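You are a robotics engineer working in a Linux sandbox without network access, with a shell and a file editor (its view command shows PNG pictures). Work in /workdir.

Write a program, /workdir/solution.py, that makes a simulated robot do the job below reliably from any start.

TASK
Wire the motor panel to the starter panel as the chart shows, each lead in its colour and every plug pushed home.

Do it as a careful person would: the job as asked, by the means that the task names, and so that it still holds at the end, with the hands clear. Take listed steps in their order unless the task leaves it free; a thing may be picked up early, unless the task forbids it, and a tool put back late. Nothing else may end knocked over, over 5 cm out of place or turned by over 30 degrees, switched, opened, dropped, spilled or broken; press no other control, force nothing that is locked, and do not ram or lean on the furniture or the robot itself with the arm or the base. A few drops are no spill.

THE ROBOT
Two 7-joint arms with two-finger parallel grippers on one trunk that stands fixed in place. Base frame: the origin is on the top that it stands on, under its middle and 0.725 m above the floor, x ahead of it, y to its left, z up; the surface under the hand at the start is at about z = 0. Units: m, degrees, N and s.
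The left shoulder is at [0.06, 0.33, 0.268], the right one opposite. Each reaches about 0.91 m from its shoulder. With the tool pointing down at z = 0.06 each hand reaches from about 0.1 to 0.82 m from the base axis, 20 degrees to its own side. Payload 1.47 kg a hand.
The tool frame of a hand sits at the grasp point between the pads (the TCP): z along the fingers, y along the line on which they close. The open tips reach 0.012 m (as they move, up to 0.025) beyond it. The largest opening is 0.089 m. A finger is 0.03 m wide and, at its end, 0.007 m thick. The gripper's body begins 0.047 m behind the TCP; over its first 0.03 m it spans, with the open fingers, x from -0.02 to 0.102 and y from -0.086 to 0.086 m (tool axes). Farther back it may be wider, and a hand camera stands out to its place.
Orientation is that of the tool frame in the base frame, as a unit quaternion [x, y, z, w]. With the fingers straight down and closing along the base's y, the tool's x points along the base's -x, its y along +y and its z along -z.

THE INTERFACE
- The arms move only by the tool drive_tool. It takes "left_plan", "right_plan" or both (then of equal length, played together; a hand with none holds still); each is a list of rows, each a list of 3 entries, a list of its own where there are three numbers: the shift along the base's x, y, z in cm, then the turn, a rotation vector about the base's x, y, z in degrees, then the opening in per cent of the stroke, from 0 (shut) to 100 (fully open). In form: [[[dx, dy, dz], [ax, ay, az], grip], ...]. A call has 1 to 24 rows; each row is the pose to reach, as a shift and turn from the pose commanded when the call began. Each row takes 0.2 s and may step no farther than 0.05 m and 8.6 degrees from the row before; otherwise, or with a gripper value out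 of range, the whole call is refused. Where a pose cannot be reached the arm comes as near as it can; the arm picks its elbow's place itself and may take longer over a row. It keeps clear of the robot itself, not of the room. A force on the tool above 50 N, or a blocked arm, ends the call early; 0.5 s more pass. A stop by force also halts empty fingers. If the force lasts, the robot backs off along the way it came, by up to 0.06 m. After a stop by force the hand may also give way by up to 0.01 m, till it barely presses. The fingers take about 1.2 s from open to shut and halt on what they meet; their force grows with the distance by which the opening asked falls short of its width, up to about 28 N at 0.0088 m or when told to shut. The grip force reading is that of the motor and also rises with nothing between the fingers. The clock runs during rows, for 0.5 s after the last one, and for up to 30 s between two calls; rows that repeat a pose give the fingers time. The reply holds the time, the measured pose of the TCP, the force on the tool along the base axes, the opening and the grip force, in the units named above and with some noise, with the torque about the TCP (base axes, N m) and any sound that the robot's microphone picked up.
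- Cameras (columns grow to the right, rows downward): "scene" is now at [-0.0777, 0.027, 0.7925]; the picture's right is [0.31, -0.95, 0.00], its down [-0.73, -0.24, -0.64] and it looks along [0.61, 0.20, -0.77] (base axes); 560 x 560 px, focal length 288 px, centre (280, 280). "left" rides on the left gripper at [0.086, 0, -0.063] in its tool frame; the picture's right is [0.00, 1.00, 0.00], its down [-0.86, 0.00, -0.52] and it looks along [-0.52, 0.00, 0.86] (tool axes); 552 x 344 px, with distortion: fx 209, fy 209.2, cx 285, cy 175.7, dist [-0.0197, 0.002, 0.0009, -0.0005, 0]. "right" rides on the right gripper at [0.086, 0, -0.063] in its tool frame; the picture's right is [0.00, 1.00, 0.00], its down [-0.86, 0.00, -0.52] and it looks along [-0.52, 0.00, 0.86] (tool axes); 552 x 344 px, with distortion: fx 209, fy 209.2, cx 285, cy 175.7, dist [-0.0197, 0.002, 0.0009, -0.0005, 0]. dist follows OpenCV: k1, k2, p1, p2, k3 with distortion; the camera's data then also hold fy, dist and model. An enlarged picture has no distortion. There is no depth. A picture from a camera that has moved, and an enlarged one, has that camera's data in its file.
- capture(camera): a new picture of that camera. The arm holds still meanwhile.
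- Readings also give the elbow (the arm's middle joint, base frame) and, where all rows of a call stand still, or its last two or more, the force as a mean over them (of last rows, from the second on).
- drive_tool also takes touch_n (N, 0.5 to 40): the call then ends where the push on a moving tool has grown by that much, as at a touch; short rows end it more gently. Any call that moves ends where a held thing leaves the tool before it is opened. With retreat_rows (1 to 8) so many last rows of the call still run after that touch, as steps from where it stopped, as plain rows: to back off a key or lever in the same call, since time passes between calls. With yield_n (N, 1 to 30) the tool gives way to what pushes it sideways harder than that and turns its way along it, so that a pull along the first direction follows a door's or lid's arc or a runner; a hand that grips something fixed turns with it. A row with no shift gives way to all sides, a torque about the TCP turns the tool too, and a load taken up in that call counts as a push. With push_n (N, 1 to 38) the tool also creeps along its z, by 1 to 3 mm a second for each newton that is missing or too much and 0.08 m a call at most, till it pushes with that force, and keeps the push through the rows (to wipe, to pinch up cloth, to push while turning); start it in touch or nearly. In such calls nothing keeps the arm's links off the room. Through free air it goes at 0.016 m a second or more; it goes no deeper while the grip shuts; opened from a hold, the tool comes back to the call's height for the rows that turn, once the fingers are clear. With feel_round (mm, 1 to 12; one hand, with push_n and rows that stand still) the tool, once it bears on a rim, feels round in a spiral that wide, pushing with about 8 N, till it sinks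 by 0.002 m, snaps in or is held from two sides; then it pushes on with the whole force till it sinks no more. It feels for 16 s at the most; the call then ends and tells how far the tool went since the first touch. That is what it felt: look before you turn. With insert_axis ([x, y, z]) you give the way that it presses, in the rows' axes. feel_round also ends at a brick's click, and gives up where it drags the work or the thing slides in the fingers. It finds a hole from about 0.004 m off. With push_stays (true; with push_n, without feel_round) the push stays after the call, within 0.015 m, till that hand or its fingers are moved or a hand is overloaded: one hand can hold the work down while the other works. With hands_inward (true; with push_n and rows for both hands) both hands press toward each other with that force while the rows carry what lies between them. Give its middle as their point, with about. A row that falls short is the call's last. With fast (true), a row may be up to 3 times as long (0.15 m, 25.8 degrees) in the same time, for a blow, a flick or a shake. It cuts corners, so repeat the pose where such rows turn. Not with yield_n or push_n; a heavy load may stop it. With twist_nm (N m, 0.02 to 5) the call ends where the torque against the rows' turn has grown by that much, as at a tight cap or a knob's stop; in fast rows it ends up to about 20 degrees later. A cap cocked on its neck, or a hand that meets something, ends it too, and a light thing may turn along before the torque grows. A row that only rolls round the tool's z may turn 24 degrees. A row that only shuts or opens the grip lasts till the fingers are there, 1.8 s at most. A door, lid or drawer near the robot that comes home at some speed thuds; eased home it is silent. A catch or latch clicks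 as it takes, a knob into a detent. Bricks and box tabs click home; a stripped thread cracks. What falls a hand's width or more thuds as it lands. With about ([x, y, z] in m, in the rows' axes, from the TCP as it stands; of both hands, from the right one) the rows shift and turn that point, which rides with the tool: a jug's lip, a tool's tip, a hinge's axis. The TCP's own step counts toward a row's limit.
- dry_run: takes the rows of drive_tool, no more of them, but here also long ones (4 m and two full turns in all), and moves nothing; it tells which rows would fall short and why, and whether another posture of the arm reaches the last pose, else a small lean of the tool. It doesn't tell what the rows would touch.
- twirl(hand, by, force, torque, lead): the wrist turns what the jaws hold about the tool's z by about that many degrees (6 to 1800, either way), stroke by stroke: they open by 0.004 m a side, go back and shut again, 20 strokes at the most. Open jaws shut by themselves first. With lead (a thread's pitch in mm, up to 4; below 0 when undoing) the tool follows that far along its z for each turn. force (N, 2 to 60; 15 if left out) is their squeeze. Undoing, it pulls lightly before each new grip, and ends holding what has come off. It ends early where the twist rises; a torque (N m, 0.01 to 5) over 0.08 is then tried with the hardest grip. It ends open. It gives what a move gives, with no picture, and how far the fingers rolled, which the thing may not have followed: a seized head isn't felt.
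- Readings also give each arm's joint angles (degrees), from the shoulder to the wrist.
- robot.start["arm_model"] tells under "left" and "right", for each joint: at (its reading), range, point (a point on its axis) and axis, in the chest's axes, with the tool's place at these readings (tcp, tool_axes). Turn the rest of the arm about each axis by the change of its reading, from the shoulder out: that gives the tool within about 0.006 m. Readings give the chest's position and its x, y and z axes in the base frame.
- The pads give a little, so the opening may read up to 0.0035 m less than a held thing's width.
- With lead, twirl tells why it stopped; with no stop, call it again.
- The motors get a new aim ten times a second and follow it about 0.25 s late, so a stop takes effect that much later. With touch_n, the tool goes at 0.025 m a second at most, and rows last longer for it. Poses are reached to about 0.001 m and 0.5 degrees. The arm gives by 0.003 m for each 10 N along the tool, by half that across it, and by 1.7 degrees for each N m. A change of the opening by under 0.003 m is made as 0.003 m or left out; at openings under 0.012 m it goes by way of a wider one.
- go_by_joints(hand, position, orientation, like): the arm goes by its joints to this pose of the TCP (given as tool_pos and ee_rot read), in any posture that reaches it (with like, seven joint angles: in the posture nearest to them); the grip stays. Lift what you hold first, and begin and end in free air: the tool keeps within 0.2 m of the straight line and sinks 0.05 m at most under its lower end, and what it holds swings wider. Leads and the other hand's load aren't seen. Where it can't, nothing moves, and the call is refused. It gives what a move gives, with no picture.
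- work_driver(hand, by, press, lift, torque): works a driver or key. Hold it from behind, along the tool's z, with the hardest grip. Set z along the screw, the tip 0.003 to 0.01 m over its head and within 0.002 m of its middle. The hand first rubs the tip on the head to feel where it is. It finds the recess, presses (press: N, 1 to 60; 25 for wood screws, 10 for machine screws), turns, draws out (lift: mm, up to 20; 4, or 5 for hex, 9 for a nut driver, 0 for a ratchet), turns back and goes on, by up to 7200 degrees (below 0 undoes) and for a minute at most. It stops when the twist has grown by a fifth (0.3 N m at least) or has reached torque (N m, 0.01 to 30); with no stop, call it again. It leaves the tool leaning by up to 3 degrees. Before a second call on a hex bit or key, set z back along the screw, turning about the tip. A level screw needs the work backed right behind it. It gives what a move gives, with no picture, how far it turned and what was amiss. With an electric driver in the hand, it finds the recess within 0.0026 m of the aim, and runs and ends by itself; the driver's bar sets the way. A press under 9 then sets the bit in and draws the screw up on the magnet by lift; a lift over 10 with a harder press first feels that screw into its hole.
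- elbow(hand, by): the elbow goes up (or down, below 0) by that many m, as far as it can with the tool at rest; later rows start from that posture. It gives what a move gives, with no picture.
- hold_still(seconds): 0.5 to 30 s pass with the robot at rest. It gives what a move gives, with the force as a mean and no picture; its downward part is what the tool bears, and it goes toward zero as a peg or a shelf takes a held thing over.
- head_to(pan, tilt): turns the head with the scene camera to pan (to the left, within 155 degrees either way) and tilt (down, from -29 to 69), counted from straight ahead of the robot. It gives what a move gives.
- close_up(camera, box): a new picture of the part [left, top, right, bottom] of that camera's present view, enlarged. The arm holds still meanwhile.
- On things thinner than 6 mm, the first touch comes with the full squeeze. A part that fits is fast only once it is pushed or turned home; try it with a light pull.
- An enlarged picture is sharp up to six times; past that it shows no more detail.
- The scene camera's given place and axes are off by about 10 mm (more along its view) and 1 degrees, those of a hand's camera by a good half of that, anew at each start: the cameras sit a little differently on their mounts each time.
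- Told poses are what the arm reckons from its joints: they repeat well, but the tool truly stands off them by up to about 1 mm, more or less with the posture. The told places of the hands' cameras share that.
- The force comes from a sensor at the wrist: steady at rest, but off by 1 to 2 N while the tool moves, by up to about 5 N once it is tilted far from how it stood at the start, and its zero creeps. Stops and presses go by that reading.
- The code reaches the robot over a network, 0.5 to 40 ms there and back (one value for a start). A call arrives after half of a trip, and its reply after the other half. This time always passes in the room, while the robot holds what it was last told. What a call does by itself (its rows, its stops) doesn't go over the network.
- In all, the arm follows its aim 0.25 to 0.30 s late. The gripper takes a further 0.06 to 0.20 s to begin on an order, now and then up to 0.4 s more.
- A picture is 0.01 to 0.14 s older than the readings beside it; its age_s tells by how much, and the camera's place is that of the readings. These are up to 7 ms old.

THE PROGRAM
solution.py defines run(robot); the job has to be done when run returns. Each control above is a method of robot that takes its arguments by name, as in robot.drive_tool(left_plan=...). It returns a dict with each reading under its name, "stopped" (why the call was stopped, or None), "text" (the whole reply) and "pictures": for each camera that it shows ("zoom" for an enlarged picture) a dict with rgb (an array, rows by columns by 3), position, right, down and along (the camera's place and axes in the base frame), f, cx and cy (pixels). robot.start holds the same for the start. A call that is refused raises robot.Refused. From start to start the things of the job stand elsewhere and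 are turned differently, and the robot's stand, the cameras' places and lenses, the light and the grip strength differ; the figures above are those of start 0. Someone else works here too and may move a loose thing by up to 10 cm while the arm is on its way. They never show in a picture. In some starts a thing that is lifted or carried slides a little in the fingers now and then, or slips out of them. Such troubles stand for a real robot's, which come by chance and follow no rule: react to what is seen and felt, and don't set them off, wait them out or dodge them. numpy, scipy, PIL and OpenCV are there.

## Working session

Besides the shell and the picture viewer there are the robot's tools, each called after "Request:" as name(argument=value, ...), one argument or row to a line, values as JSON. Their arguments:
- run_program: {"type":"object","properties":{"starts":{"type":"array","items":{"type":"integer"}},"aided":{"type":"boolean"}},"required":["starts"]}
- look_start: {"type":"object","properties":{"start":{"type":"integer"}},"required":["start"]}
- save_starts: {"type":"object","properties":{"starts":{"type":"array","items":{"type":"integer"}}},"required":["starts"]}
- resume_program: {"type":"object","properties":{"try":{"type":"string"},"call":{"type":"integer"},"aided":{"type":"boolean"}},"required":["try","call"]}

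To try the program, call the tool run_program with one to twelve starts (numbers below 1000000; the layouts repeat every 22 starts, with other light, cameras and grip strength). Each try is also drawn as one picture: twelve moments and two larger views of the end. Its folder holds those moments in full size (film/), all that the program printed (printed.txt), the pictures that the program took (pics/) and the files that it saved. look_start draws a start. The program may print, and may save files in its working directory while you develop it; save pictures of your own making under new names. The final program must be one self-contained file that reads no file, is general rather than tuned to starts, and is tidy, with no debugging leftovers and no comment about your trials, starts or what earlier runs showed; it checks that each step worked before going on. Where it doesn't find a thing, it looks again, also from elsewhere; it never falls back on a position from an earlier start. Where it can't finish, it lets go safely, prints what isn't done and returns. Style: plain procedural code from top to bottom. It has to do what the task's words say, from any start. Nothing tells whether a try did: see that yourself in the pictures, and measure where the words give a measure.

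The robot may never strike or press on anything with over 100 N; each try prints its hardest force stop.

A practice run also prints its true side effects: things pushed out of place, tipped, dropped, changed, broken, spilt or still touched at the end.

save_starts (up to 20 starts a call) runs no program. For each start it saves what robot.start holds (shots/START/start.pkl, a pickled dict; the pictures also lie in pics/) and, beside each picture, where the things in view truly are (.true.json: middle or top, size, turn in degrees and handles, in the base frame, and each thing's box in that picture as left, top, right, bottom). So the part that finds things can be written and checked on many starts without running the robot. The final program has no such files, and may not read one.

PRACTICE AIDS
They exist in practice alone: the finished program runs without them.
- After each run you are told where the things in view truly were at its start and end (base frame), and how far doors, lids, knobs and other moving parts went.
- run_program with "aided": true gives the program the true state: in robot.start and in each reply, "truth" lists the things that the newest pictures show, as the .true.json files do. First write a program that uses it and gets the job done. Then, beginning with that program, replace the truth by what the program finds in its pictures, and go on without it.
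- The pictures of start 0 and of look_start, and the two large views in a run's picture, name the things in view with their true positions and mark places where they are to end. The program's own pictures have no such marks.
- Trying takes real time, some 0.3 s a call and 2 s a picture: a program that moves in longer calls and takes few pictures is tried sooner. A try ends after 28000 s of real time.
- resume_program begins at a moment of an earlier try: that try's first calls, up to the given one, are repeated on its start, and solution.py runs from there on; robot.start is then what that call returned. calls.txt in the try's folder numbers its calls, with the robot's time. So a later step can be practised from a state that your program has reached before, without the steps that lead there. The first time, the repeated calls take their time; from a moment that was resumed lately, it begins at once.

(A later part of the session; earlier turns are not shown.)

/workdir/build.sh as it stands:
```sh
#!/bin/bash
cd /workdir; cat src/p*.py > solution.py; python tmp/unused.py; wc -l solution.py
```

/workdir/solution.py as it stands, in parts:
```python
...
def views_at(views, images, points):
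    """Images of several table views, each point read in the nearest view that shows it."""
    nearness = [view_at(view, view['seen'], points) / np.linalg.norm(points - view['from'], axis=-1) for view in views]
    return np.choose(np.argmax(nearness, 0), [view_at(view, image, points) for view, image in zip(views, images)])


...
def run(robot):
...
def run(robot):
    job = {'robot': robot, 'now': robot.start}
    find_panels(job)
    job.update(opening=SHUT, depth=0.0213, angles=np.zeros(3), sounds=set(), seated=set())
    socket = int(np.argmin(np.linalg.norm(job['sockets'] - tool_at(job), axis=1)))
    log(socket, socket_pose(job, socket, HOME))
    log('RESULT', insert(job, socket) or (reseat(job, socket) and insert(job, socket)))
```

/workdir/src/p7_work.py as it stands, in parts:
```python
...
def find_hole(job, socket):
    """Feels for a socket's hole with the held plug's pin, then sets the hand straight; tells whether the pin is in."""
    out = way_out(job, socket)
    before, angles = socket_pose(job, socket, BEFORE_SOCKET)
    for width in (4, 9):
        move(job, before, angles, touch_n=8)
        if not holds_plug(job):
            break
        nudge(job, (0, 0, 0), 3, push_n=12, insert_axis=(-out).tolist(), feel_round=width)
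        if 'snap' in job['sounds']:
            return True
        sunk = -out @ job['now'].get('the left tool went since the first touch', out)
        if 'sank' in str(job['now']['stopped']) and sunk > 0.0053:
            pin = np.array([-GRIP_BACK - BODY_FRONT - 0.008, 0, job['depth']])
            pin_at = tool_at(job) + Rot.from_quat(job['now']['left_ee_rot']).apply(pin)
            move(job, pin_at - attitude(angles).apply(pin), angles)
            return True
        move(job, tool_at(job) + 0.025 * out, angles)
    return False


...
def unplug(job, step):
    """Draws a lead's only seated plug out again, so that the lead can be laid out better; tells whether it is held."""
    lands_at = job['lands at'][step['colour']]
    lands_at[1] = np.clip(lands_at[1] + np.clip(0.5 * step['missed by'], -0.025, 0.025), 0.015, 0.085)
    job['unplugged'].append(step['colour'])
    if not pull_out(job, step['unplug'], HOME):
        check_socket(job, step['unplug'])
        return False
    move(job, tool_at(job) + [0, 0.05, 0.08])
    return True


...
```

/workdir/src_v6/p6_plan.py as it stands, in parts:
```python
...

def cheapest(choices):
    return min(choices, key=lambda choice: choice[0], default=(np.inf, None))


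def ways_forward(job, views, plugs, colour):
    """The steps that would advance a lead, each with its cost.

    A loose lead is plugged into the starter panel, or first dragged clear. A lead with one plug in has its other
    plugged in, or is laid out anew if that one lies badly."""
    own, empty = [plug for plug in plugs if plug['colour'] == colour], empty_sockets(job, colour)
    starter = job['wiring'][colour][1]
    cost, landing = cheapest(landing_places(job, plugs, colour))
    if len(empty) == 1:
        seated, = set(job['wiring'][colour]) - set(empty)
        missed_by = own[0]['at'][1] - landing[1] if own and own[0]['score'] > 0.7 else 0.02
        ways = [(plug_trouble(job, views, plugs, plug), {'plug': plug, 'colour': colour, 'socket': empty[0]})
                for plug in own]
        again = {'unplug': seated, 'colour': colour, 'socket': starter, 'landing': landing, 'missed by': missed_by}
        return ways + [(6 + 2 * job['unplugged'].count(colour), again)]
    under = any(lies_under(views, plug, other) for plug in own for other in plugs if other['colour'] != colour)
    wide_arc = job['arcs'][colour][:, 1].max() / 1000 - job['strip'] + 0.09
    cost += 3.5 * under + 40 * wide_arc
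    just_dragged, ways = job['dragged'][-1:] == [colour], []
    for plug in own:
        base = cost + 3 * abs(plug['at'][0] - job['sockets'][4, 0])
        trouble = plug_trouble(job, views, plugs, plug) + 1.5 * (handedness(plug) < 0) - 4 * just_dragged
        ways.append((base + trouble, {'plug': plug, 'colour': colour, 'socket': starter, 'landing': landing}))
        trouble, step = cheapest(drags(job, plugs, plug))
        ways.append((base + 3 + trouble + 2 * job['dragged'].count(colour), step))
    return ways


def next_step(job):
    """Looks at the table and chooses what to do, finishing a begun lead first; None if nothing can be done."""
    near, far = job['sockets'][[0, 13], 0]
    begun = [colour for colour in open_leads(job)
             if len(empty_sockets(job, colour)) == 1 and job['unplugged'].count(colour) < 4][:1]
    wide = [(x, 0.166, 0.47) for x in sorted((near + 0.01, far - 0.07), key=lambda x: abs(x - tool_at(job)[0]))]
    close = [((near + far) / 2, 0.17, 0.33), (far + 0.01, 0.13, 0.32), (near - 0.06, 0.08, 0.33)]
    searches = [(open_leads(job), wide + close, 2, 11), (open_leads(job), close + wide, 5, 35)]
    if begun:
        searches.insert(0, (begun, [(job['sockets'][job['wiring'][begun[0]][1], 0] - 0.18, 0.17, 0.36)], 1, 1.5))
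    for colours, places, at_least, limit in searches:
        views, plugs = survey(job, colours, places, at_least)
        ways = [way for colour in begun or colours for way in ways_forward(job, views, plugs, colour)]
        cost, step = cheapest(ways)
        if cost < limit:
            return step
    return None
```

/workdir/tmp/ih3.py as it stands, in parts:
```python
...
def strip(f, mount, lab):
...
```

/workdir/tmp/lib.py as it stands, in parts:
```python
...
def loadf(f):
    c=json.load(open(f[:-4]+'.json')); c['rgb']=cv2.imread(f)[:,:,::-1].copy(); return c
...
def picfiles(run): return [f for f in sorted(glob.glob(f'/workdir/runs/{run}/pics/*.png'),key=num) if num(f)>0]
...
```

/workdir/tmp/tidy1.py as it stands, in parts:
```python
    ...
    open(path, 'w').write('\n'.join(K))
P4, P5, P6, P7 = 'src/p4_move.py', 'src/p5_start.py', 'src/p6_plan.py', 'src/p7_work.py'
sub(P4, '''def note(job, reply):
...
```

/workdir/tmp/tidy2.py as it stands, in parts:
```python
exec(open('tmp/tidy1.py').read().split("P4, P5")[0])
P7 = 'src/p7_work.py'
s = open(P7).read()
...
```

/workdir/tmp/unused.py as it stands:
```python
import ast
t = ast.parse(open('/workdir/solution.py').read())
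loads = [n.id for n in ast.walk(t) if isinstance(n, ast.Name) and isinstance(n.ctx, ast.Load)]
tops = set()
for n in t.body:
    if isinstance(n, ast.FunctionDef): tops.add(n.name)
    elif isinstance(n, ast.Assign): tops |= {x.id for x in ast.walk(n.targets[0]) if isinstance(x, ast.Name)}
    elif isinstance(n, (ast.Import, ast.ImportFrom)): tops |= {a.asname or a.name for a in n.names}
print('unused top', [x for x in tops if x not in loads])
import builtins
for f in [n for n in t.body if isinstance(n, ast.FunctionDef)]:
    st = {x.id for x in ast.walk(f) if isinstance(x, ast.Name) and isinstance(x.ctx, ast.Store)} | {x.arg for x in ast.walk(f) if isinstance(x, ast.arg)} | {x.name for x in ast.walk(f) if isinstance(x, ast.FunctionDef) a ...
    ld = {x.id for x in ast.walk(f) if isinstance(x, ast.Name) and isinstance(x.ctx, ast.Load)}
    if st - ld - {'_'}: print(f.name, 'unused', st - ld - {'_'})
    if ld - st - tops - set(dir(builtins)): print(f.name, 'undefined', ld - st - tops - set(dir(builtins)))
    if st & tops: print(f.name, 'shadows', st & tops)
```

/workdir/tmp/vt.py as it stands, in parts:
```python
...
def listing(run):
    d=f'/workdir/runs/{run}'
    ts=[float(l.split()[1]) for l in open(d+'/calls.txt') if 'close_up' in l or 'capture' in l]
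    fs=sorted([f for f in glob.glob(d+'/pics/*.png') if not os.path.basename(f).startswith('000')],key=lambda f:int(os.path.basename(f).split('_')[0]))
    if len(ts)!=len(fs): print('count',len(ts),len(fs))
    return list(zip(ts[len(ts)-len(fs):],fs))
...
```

Request:
resume_program(
  try="036_start122",
  call=37,
)

```text
start 122: the program ran to its end; ended at 130 s after 29 calls; force stops 0; side effects: none; picture: runs/038_start122/film.png
truly, at the start (base frame, m): brown test lead middle [0.533, 0.325, 0.003]; brown plug middle [0.531, 0.202, 0.006], turned 166.0 degrees; brown plug middle [0.476, 0.216, 0.006], turned 166.0 degrees; black test lead middle [0.863, 0.21, 0.003]; black plug middle [0.878, 0.088, 0.006], turned 174.0 degrees; black plug middle [0.823, 0.094, 0.006], turned 174.0 degrees; grey test lead middle [0.274, 0.258, 0.003]; grey plug middle [0.33, 0.148, 0.006], turned -166.0 degrees; grey plug middle [0.275, 0.135, 0.006], turned -166.0 degrees; red test lead middle [0.696, 0.299, 0.003]; red plug middle [0.737, 0.183, 0.006], turned -174.0 degrees; red plug middle [0.681, 0.177, 0.006], turned -174.0 degrees; yellow test lead middle [0.247, 0.357, 0.003]; yellow plug middle [0.23, 0.237, 0.007], turned 157.0 degrees; yellow plug middle [0.175, 0.255, 0.006], turned 159.0 degrees; blue test lead middle [0.567, 0.248, 0.003]
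truly, at the end (base frame, m): brown test lead middle [0.533, 0.325, 0.003]; brown plug middle [0.531, 0.202, 0.006], turned 166.0 degrees; brown plug middle [0.476, 0.216, 0.006], turned 166.0 degrees; black test lead middle [0.863, 0.21, 0.003]; black plug middle [0.878, 0.088, 0.006], turned 174.0 degrees; black plug middle [0.823, 0.094, 0.006], turned 174.0 degrees; grey test lead middle [0.273, 0.258, 0.003]; grey plug middle [0.33, 0.148, 0.006], turned -166.0 degrees; grey plug middle [0.275, 0.135, 0.006], turned -166.0 degrees; red test lead middle [0.696, 0.299, 0.003]; red plug middle [0.737, 0.183, 0.006], turned -174.0 degrees; red plug middle [0.681, 0.177, 0.006], turned -174.0 degrees; yellow test lead middle [0.246, 0.357, 0.003]; yellow plug middle [0.229, 0.237, 0.007], turned 158.0 degrees; yellow plug middle [0.175, 0.255, 0.006], turned 159.0 degrees; blue test lead middle [0.567, 0.248, 0.003]
```

```bash
cd /workdir && sed 's/ J \[.*//; s/the left tool went since the first touch//' runs/038_start122/log.txt | cut -c1-200
```

```text
[-0.009377989200926456, 0.009625968311947376, -0.001566413257008784, 0.00013588558093364296, -0.0023459822125303357, -0.010256504661034047] [[0.36885463580788924, 0.0747083894360263, 0.050389073433987
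7 (array([0.5308, 0.0996, 0.0716]), (0.04348498078224577, 0, 0))
       85.0 [0.5307, 0.1262, 0.092] [ 0.  0. -0.] F [-0.2, 0.1, 0.2] w 0.0125 g 28.5 
       86.4 [0.5301, 0.1203, 0.0708] [-0. -0.  0.] F [0.1, -0.2, -0.1] w 0.0125 g 27.9 
       98.4 [0.5305, 0.1027, 0.0698] [-0. -6. -1.] F [0.5, -2.8, -0.4] w 0.0125 g 28.0 [': [-0.0001, -0.0098, -0.0005]', 'stopped in row 3 (left hand): it sank and bears again, or is held from two sid
       99.2 [0.5299, 0.1047, 0.0682] [ 0. -1. -0.] F [-0.2, -3.6, 1.6] w 0.0125 g 28.1 
       100.7 [0.5299, 0.1046, 0.0684] [ 0. -1. -0.] F [-5.3, 9.7, 7.8] w 0.0125 g 28.1 
       102.2 [0.5295, 0.1043, 0.0688] [ 1. -2. -0.] F [1.8, 15.3, 0.5] w 0.0125 g 28.1 
       103.8 [0.5296, 0.1041, 0.0689] [ 1. -2. -1.] F [-1.9, 20.1, 2.9] w 0.0125 g 28.3 
       105.3 [0.5295, 0.1038, 0.0691] [ 1. -2. -1.] F [-0.3, 22.4, 1.1] w 0.0125 g 27.6 
       106.8 [0.5296, 0.1034, 0.0692] [ 1. -3. -1.] F [-2.6, 26.0, 1.4] w 0.0125 g 27.6 
       108.3 [0.5295, 0.1032, 0.0693] [ 2. -3. -1.] F [-1.6, 28.7, 1.7] w 0.0125 g 27.8 
       109.3 [0.5299, 0.1034, 0.0688] [ 1. -2. -0.] F [-4.5, 12.6, 7.7] w 0.0125 g 28.0 
       110.2 [0.5297, 0.1035, 0.0689] [ 1. -1. -0.] F [3.2, 3.6, -1.0] w 0.0125 g 27.6 
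       111.1 [0.5297, 0.1036, 0.0689] [ 0. -1. -0.] F [2.8, 1.9, -1.3] w 0.0125 g 27.5 
       112.0 [0.5298, 0.1036, 0.069] [ 0. -1. -0.] F [1.4, 1.8, -0.8] w 0.0125 g 28.1 
! by neck
       113.2 [0.5301, 0.1025, 0.0693] [ 0. -0. -0.] F [0.0, -0.2, 0.3] w 0.0215 g 0.0 
       114.9 [0.5303, 0.1335, 0.0715] [-0. -0. -0.] F [-0.2, -0.1, 0.1] w 0.0215 g 0.0 
       116.3 [0.5303, 0.1334, 0.0713] [-0. -0. -0.] F [0.0, -0.1, 0.2] w 0.0082 g 28.2 
       117.8 [0.5311, 0.1325, 0.0709] [ 0. -1. -0.] F [-1.4, 9.6, 1.2] w 0.0082 g 28.4 
       119.3 [0.5313, 0.1321, 0.0709] [ 0. -1. -0.] F [-2.4, 15.5, 2.7] w 0.0082 g 27.3 
       120.8 [0.531, 0.1313, 0.0717] [ 1. -2. -0.] F [-0.7, 19.3, 1.9] w 0.0074 g 27.7 
       122.4 [0.5308, 0.1296, 0.0725] [ 1. -2. -1.] F [-1.6, 22.6, 2.8] w 0.0074 g 27.9 
       123.9 [0.53, 0.1234, 0.0747] [ 1. -1. -0.] F [-1.8, 20.4, 4.4] w 0.007 g 27.9 ['heard: snap']
       124.8 [0.5301, 0.1238, 0.0745] [ 0. -1. -0.] F [-0.9, 7.3, 2.0] w 0.007 g 27.9 
       125.8 [0.5302, 0.1239, 0.0745] [ 0. -0. -0.] F [-0.4, 4.5, 1.1] w 0.007 g 28.2 
       126.7 [0.5298, 0.1241, 0.0754] [ 0. -0. -0.] F [1.3, 1.9, -0.2] w 0.007 g 27.8 
       127.8 [0.5293, 0.1228, 0.0753] [ 0. -0. -0.] F [-0.3, -0.1, 0.1] w 0.0207 g 0.1 
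       129.3 [0.5286, 0.1224, 0.0999] [0. 0. 0.] F [-0.4, -0.2, 0.1] w 0.0207 g 0.1 
       130.4 [0.5292, 0.1224, 0.1458] [ 0. -0. -0.] F [0.3, -0.6, 0.1] w 0.0207 g 0.0 
RESULT True
```

Request:
resume_program(
  try="036_start122",
  call=507,
)

```text
start 122: the program ran to its end; ended at 1264 s after 2 calls; force stops 14, the hardest at 89 N; side effects: none; picture: runs/039_start122/film.png
truly, at the start (base frame, m): brown test lead middle [0.533, 0.325, 0.003]; brown plug middle [0.531, 0.202, 0.006], turned 166.0 degrees; brown plug middle [0.476, 0.216, 0.006], turned 166.0 degrees; black test lead middle [0.863, 0.21, 0.003]; black plug middle [0.878, 0.088, 0.006], turned 174.0 degrees; black plug middle [0.823, 0.094, 0.006], turned 174.0 degrees; grey test lead middle [0.274, 0.258, 0.003]; grey plug middle [0.33, 0.148, 0.006], turned -166.0 degrees; grey plug middle [0.275, 0.135, 0.006], turned -166.0 degrees; red test lead middle [0.696, 0.299, 0.003]; red plug middle [0.737, 0.183, 0.006], turned -174.0 degrees; red plug middle [0.681, 0.177, 0.006], turned -174.0 degrees; yellow test lead middle [0.247, 0.357, 0.003]; yellow plug middle [0.23, 0.237, 0.007], turned 157.0 degrees; yellow plug middle [0.175, 0.255, 0.006], turned 159.0 degrees; blue test lead middle [0.567, 0.248, 0.003]
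truly, at the end (base frame, m): brown test lead middle [0.551, 0.311, 0.004]; brown plug middle [0.526, 0.203, 0.006], turned 153.0 degrees; brown plug middle [0.49, 0.198, 0.006], turned 159.0 degrees; black test lead middle [0.863, 0.21, 0.003]; black plug middle [0.878, 0.088, 0.006], turned 174.0 degrees; black plug middle [0.823, 0.094, 0.006], turned 174.0 degrees; grey test lead middle [0.273, 0.258, 0.003]; grey plug middle [0.33, 0.148, 0.006], turned -166.0 degrees; grey plug middle [0.275, 0.135, 0.006], turned -166.0 degrees; red test lead middle [0.603, 0.27, 0.02]; red plug middle [0.632, 0.089, 0.05], turned 180.0 degrees; red plug middle [0.453, 0.349, 0.007], turned 91.0 degrees; yellow test lead middle [0.246, 0.357, 0.003]; yellow plug middle [0.229, 0.237, 0.007], turned 158.0 degrees; yellow plug middle [0.175, 0.255, 0.006], turned 159.0 degrees; blue test lead middle [0.567, 0.248, 0.003]
```

```bash
cd /workdir && sed 's/ J \[.*//; s/the left tool went since the first touch//' runs/039_start122/log.txt | cut -c1-200; cd tmp; python vt.py 039_start122 3 0.9 1215-1400
```

```text
[-0.009377989200926456, 0.009625968311947376, -0.001566413257008784, 0.00013588558093364296, -0.0023459822125303357, -0.010256504661034047] [[0.36885463580788924, 0.0747083894360263, 0.050389073433987
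6 (array([0.4711, 0.0997, 0.0717]), (-0.0198962207234682, 0, 0))
       1263.1 [0.4715, 0.126, 0.0912] [ 0. -0. -0.] F [0.3, -0.4, -0.7] w 0.0 g 1.4 
       1264.4 [0.4709, 0.121, 0.0713] [ 0. -0. -0.] F [0.3, -0.3, -0.7] w 0.0 g 0.8 
! no hole
RESULT False
count 80 0Traceback (most recent call last):
  File "/workdir/tmp/vt.py", line 25, in <module>
    cv2.imwrite('/workdir/tmp/a.png',np.vstack([np.hstack(ims[i:i+cols]) for i in range(0,len(ims),cols)]))
                                     ~~~~~~~~~^^^^^^^^^^^^^^^^^^^^^^^^^^^^^^^^^^^^^^^^^^^^^^^^^^^^^^^^^^^^
    return _nx.concatenate(arrs, 0, dtype=dtype, casting=casting)
           ~~~~~~~~~~~~~~~^^^^^^^^^^^^^^^^^^^^^^^^^^^^^^^^^^^^^^^
ValueError: need at least one array to concatenate
```

View /workdir/tmp/a.png

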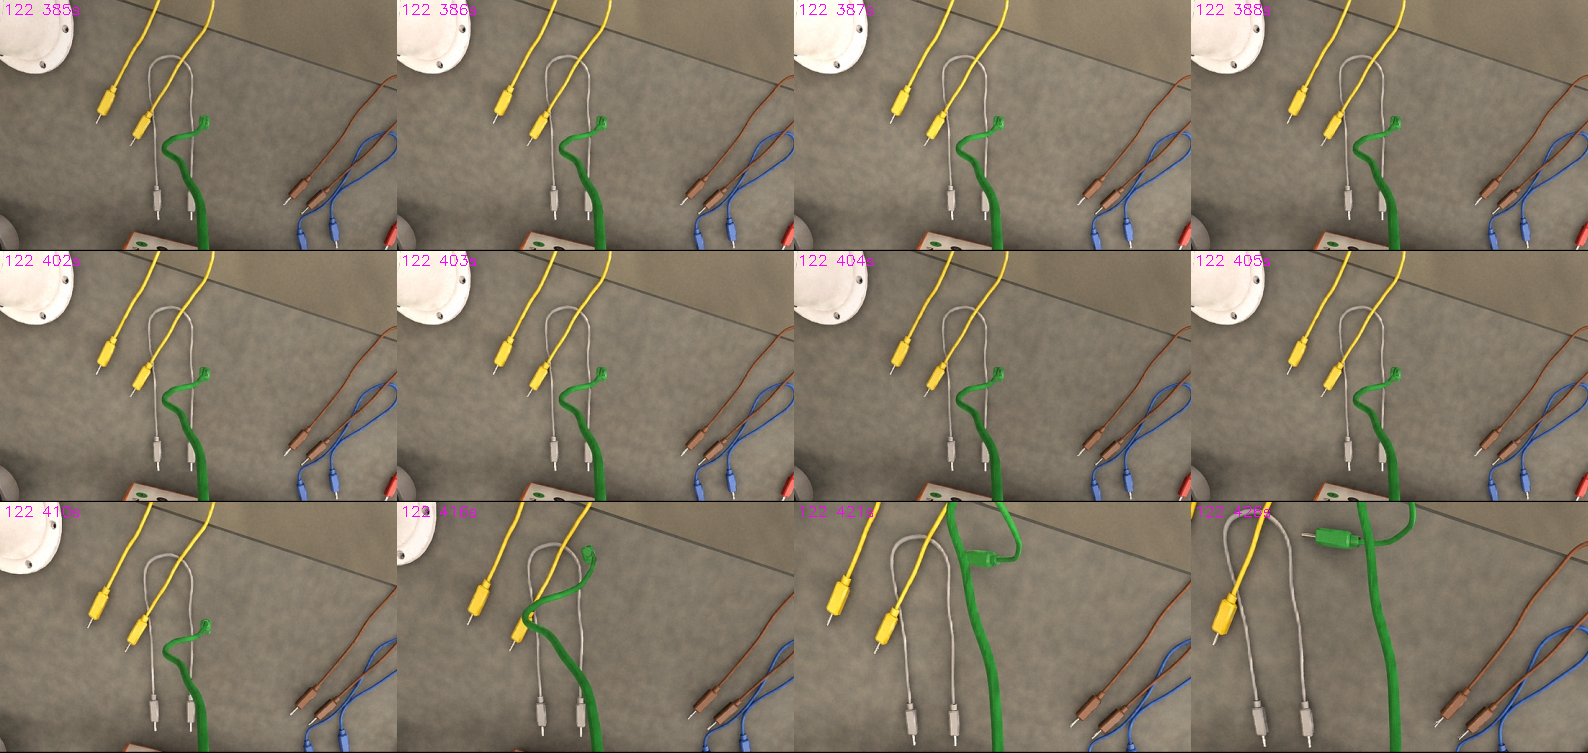

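```bash
cd /workdir && ./build.sh >/dev/null; cd tmp && cat > edge.py <<'EOF'
import sys, numpy as np, cv2
from multiprocessing import Pool
from lib import loadf, picfiles
from vt import listing
def one(run):
    g = {}; exec(open('/workdir/solution.py').read(), g)
    P = (loadf(f) for f in picfiles(run)); g['look'] = lambda job, box=None: next(P); g['aim_camera'] = g['go_by_joints'] = lambda *a: True
    job = {'mount': np.zeros(6), 'seated': set()}; g['find_panels'](job); g['measure_panels'](job); g['read_wiring'](job)
    d=f'/workdir/runs/{run}'
    holds=[float(l.split()[1]) for l in open(d+'/calls.txt') if 'hold_still' in l]
    lines=[l.strip() for l in open(d+'/printed.txt') if ': ' in l]
    L=listing(run); hang=[]; begun=set(); out=[]
    for l in lines:
        c,o=l.split(': ')
        if 'starter' in o or 'anew' in o or (o=='plug did not go in' and c not in begun): hang.append(l)
        if 'starter' in o: begun.add(c)
    if len(holds)!=len(hang): return [run+' mismatch']
    for k,(t,l) in enumerate(zip(holds,hang)):
        if 'not go' in l: continue
        again = k+1<len(hang) and 'anew' in hang[k+1]
        c=l.split(':')[0]; job['seated']={job['wiring'][c][1]}
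        tnext = holds[k+1] if again else 0
        sel=[x for x in L if t<x[0]<tnext] if again else [next(x for x in L if x[0]>t)]
        cams=[g['camera'](loadf(f), job['mount']) for _,f in sel]; cams=[m for m in cams if m['at'][2]>0.3]
        cams=cams[1:3] if len(cams)>=3 else cams
        it=iter(cams); g['look_down']=lambda *a: next(it)
        views,plugs=g['survey'](job,[c],[(m['at'][0], m['at'][1]-job['strip']+0.225, m['at'][2]) for m in cams],len(cams))
        x0=job['sockets'][job['wiring'][c][1],0]
        def cross(dy):
            line=np.linspace([x0-0.1,job['strip']+dy,0],[x0+0.1,job['strip']+dy,0],200)
            return g['views_at'](views,[v['maps'][c] for v in views],line).max()
        out.append('%s %5.0f %-8s %s n%d own %s cross %s'%(run[9:],t,c,'AGAIN' if again else '     ',len(cams),[(round(p['at'][1]-job['strip'],3).item(),round(float(p['score']),2)) for p in plugs],[round(float(cross(d)),2) for d in (0.03,0.04,0.05)]))
    return out
if __name__=='__main__':
    for o in Pool(4).map(one, sys.argv[1:]): print('\n'.join(o))
EOF
time python edge.py 027_start115 027_start118 027_start120 027_start121 027_start124 027_start130 036_start122 027_start128
```

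```text
115    79 brown          n1 own [(-0.005, 0.96)] cross [0.0, 0.0, 0.0]
115   190 grey           n1 own [(0.037, 0.83)] cross [0.0, 0.0, 0.0]
115   324 green          n1 own [(0.013, 0.93)] cross [0.0, 0.0, 0.0]
115   476 blue           n1 own [(0.01, 0.93)] cross [0.0, 0.0, 0.0]
115   612 red      AGAIN n2 own [(-0.023, 0.89)] cross [0.0, 0.0, 0.0]
115   688 red            n1 own [(-0.008, 0.93)] cross [0.0, 0.0, 0.0]
115   836 yellow   AGAIN n2 own [(-0.07, 0.83)] cross [0.0, 0.0, 0.0]
115   916 yellow         n1 own [(0.033, 0.91)] cross [1.0, 0.15, 0.0]
115  1057 black          n1 own [(-0.04, 0.82)] cross [0.0, 0.0, 0.0]
118    79 brown          n1 own [(-0.001, 0.95)] cross [0.0, 0.0, 0.0]
118   201 green          n1 own [(0.015, 0.93)] cross [0.0, 0.0, 0.0]
118   356 grey           n1 own [(-0.004, 0.85)] cross [0.0, 0.0, 0.0]
118   510 blue           n1 own [(0.014, 0.93)] cross [0.0, 0.0, 0.0]
118   642 red      AGAIN n2 own [(-0.044, 0.87)] cross [0.0, 0.0, 0.0]
118   723 red      AGAIN n2 own [(-0.063, 0.91)] cross [0.0, 0.0, 0.0]
118   804 red            n1 own [(0.051, 0.92)] cross [1.0, 1.0, 0.0]
118   942 black    AGAIN n2 own [(-0.006, 0.86)] cross [0.0, 0.0, 0.0]
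118  1019 black          n1 own [(0.008, 0.84)] cross [0.0, 0.0, 0.0]
118  1179 yellow   AGAIN n2 own [(-0.019, 0.84)] cross [0.0, 0.0, 0.0]
118  1256 yellow         n1 own [(-0.014, 0.89)] cross [0.0, 0.0, 0.0]
120    81 green          n1 own [(0.003, 0.94)] cross [0.0, 0.0, 0.0]
120   194 yellow         n1 own [(-0.019, 0.79)] cross [0.0, 0.0, 0.0]
120   351 red            n1 own [(0.012, 0.93)] cross [0.0, 0.0, 0.0]
120   500 blue           n1 own [(0.016, 0.93)] cross [0.0, 0.0, 0.0]
120   643 brown          n1 own [(0.01, 0.92)] cross [0.0, 0.0, 0.0]
120   752 grey     AGAIN n2 own [(-0.029, 0.84)] cross [0.0, 0.0, 0.0]
120   834 grey           n1 own [(0.052, 0.84)] cross [1.0, 0.0, 0.0]
120   972 black    AGAIN n2 own [(-0.022, 0.68)] cross [0.0, 0.0, 0.0]
120  1051 black          n1 own [(0.009, 0.86)] cross [0.0, 0.0, 0.0]
121    83 brown          n1 own [(0.013, 0.92)] cross [0.0, 0.0, 0.0]
121   195 grey           n1 own [(0.025, 0.84)] cross [1.0, 0.0, 0.0]
121   338 green          n1 own [(0.032, 0.94)] cross [0.0, 0.0, 0.0]
121   445 yellow         n1 own [(-0.012, 0.89)] cross [0.0, 0.0, 0.0]
121   583 blue     AGAIN n2 own [(-0.092, 0.64)] cross [0.0, 0.0, 0.0]
121   673 blue     AGAIN n2 own [(-0.094, 0.57)] cross [1.0, 1.0, 1.0]
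121   764 blue     AGAIN n2 own [(-0.093, 0.55)] cross [1.0, 1.0, 1.0]
121   858 blue     AGAIN n2 own [(-0.023, 0.57)] cross [1.0, 1.0, 1.0]
121   980 blue           n1 own [(-0.088, 0.54)] cross [1.0, 1.0, 0.0]
121  1099 red            n1 own [(-0.017, 0.92)] cross [0.0, 0.0, 0.0]
121  1241 black          n1 own [(0.011, 0.83)] cross [0.0, 0.0, 0.0]
124    80 brown          n1 own [(0.031, 0.91)] cross [0.0, 0.0, 0.0]
124   206 grey           n1 own [(0.024, 0.86)] cross [0.0, 0.0, 0.0]
124   317 green    AGAIN n2 own [(-0.099, 0.9)] cross [0.0, 0.0, 0.0]
124   401 green    AGAIN n2 own [(-0.099, 0.53)] cross [1.0, 1.0, 1.0]
124   499 green    AGAIN n2 own [(-0.083, 0.53)] cross [1.0, 1.0, 1.0]
124   598 green          n1 own [(-0.02, 0.94)] cross [0.0, 0.0, 0.0]
124   730 red            n1 own [(0.018, 0.92)] cross [0.0, 0.0, 0.0]
124   870 blue           n1 own [(-0.005, 0.9)] cross [0.0, 0.0, 0.0]
124  1020 black          n1 own [(-0.001, 0.79)] cross [0.0, 0.0, 0.0]
124  1170 yellow   AGAIN n2 own [(-0.031, 0.83)] cross [0.0, 0.0, 0.0]
124  1244 yellow         n1 own [(-0.048, 0.85)] cross [0.0, 0.0, 0.0]
130    78 green          n1 own [(0.02, 0.94)] cross [0.0, 0.0, 0.0]
130   189 yellow         n1 own [(0.057, 0.94)] cross [0.0, 0.0, 0.0]
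130   297 blue           n1 own [(0.012, 0.93)] cross [0.0, 0.0, 0.0]
130   438 brown          n1 own [(0.002, 0.94)] cross [0.0, 0.0, 0.0]
130   544 black          n1 own [(0.011, 0.81)] cross [0.0, 0.0, 0.0]
130   777 red      AGAIN n2 own [(-0.091, 0.54)] cross [1.0, 1.0, 1.0]
130   866 red      AGAIN n2 own [(-0.066, 0.56)] cross [1.0, 1.0, 1.0]
130   964 red      AGAIN n2 own [(-0.104, 0.55)] cross [1.0, 1.0, 1.0]
130  1061 red      AGAIN n2 own [(-0.099, 0.56)] cross [1.0, 1.0, 1.0]
130  1182 red            n1 own [(-0.03, 0.84)] cross [0.0, 0.0, 0.0]
130  1291 grey           n1 own [(0.008, 0.85)] cross [0.0, 0.0, 0.0]
122   195 green    AGAIN n2 own [(-0.093, 0.52)] cross [1.0, 1.0, 1.0]
122   298 green    AGAIN n2 own [] cross [1.0, 1.0, 1.0]
122   400 green    AGAIN n2 own [] cross [1.0, 1.0, 1.0]
122   498 green    AGAIN n2 own [(-0.058, 0.53)] cross [1.0, 1.0, 1.0]
122   627 green          n1 own [(-0.099, 0.52)] cross [1.0, 1.0, 1.0]
122   735 red            n1 own [(0.017, 0.92)] cross [0.0, 0.0, 0.0]
122   875 grey           n1 own [(-0.006, 0.85)] cross [0.0, 0.0, 0.0]
122  1187 brown    AGAIN n2 own [(0.029, 0.95)] cross [0.0, 0.0, 0.0]
122  1418 brown          n1 own [(-0.011, 0.95)] cross [0.0, 0.0, 0.0]
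122  1595 blue           n1 own [(-0.014, 0.87)] cross [0.0, 0.0, 0.0]
122  1792 yellow         n1 own [(0.021, 0.91)] cross [0.0, 0.0, 0.0]
122  1957 black          n1 own [(0.008, 0.8)] cross [0.0, 0.0, 0.0]
128   183 grey           n1 own [(-0.015, 0.87)] cross [0.0, 0.0, 0.0]
128   300 yellow         n1 own [(-0.022, 0.87)] cross [0.0, 0.0, 0.0]
128   457 green          n1 own [(0.004, 0.95)] cross [0.0, 0.0, 0.0]
128   590 red            n1 own [(0.016, 0.93)] cross [0.0, 0.0, 0.0]
128   725 blue           n1 own [(0.019, 0.93)] cross [0.0, 0.0, 0.0]
128   866 black    AGAIN n2 own [(-0.009, 0.82)] cross [0.0, 0.0, 0.0]
128   945 black          n1 own [(-0.004, 0.84)] cross [0.0, 0.0, 0.0]
128  1176 brown          n1 own [(-0.01, 0.82)] cross [0.0, 0.0, 0.0]
real	2m10.360s
user	3m51.986s
sys	0m4.322s
```

```bash
cd /workdir && python - <<'EOF'
p='src/p6_plan.py'; s=open(p).read()
def rep(old,new):
    global s
    assert s.count(old)==1, old
    s=s.replace(old,new)
rep('''def cheapest(choices):''','''def landing_miss(job, views, own, colour):
    """How much too far out a begun lead's loose plug lies.

    One that does not show clearly hangs over the table's edge if its cord runs out there, else it is among the wired
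    cords."""
    if own and own[0]['score'] > 0.7:
        return own[0]['at'][1] - job['strip']
    x, y = job['sockets'][job['wiring'][colour][1], 0], job['strip'] + 0.05
    border = np.linspace([x - 0.1, y, 0], [x + 0.1, y, 0], 200)
    return 0.05 if views_at(views, [view['maps'][colour] for view in views], border).max() > 0.5 else -0.02


def cheapest(choices):''')
rep("        missed_by = own[0]['at'][1] - landing[1] if own and own[0]['score'] > 0.7 else 0.02\n",
    "        missed_by = landing_miss(job, views, own, colour)\n")
rep("job['unplugged'].count(colour) < 4]","job['unplugged'].count(colour) < 8]")
open(p,'w').write(s)
p='src/p7_work.py'; s=open(p).read()
rep("np.clip(0.5 * step['missed by'], -0.025, 0.025), 0.015, 0.085)","np.clip(0.5 * step['missed by'], -0.015, 0.025), 0.015, 0.135)")
open(p,'w').write(s)
EOF
./build.sh; diff solution.py runs/036_start122/solution.py; awk 'length>120' solution.py; python -c "
import ast;ast.parse(open('/workdir/solution.py').read())"; sed -n 1,60p tmp/equiv.py
```

```text
unused top ['run']
1268 solution.py
891,902d890
< def landing_miss(job, views, own, colour):
<     """How much too far out a begun lead's loose plug lies.
< 
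<     One that does not show clearly hangs over the table's edge if its cord runs out there, else it is among the wired
<     cords."""
<     if own and own[0]['score'] > 0.7:
<         return own[0]['at'][1] - job['strip']
<     x, y = job['sockets'][job['wiring'][colour][1], 0], job['strip'] + 0.05
<     border = np.linspace([x - 0.1, y, 0], [x + 0.1, y, 0], 200)
<     return 0.05 if views_at(views, [view['maps'][colour] for view in views], border).max() > 0.5 else -0.02
< 
< 
917c905
<         missed_by = landing_miss(job, views, own, colour)
---
>         missed_by = own[0]['at'][1] - landing[1] if own and own[0]['score'] > 0.7 else 0.02
939c927
<              if len(empty_sockets(job, colour)) == 1 and job['unplugged'].count(colour) < 8][:1]
---
>              if len(empty_sockets(job, colour)) == 1 and job['unplugged'].count(colour) < 4][:1]
1202c1190
<     lands_at[1] = np.clip(lands_at[1] + np.clip(0.5 * step['missed by'], -0.015, 0.025), 0.015, 0.135)
---
>     lands_at[1] = np.clip(lands_at[1] + np.clip(0.5 * step['missed by'], -0.025, 0.025), 0.015, 0.085)
# same mock robot, old and new program: the driven rows must agree
import glob, io, contextlib
src = open('mock.py').read()
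import sys
outs = []
for code in (''.join(open(f).read() for f in sorted(glob.glob('/workdir/src_v5/p*.py'))) + '\nlog=trace=keep=restore=lambda *a: None\n', open('/workdir/solution.py').read()):
    calls = []
    m = src.replace("open('/workdir/solution.py').read()", 'CODE').replace("json.dumps([left_plan,right_plan,k])", "CALLS.append((np.round(np.hstack([np.hstack(r) for r in left_plan or right_plan]),5).tolist(),k))").replace("g['STEPS']=30", "g['STEPS']=g['MOST_STEPS']=25")
    with contextlib.redirect_stdout(io.StringIO()) as o:
        exec(m, {'CODE': code, 'CALLS': calls})
    outs.append(calls); print(len(calls), o.getvalue()[-500:].replace('\n', ' | '))
print('same', outs[0] == outs[1])
```

```bash
cd /workdir/tmp && (timeout 550 python mock.py 3 11 2>&1 | tail -30); cd .. && cp -r src src_v7 && cp solution.py solution_v7.py
```

```text
green: cord not gripped
brown: home in the starter panel
brown: laid out anew
brown: plug not gripped
A plug missed its socket; pressing it straight in the fingers.
brown: laid out anew
brown: plug not gripped
brown: laid out anew
brown: plug not gripped
A plug missed its socket; pressing it straight in the fingers.
brown: home in the motor panel
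green: cord not gripped
green: cord not gripped
brown: home in the starter panel
green: cord not gripped
green: dragged clear
black: cord not gripped
black: cord not gripped
black: cord not gripped
black: dragged clear
green: dragged clear
black: cord not gripped
green: plug not gripped
green: dragged clear
black: cord not gripped
black: cord not gripped
green: plug not gripped
black: dragged clear
Not wired: black, grey, red, yellow, green.
72.24019742012024
```

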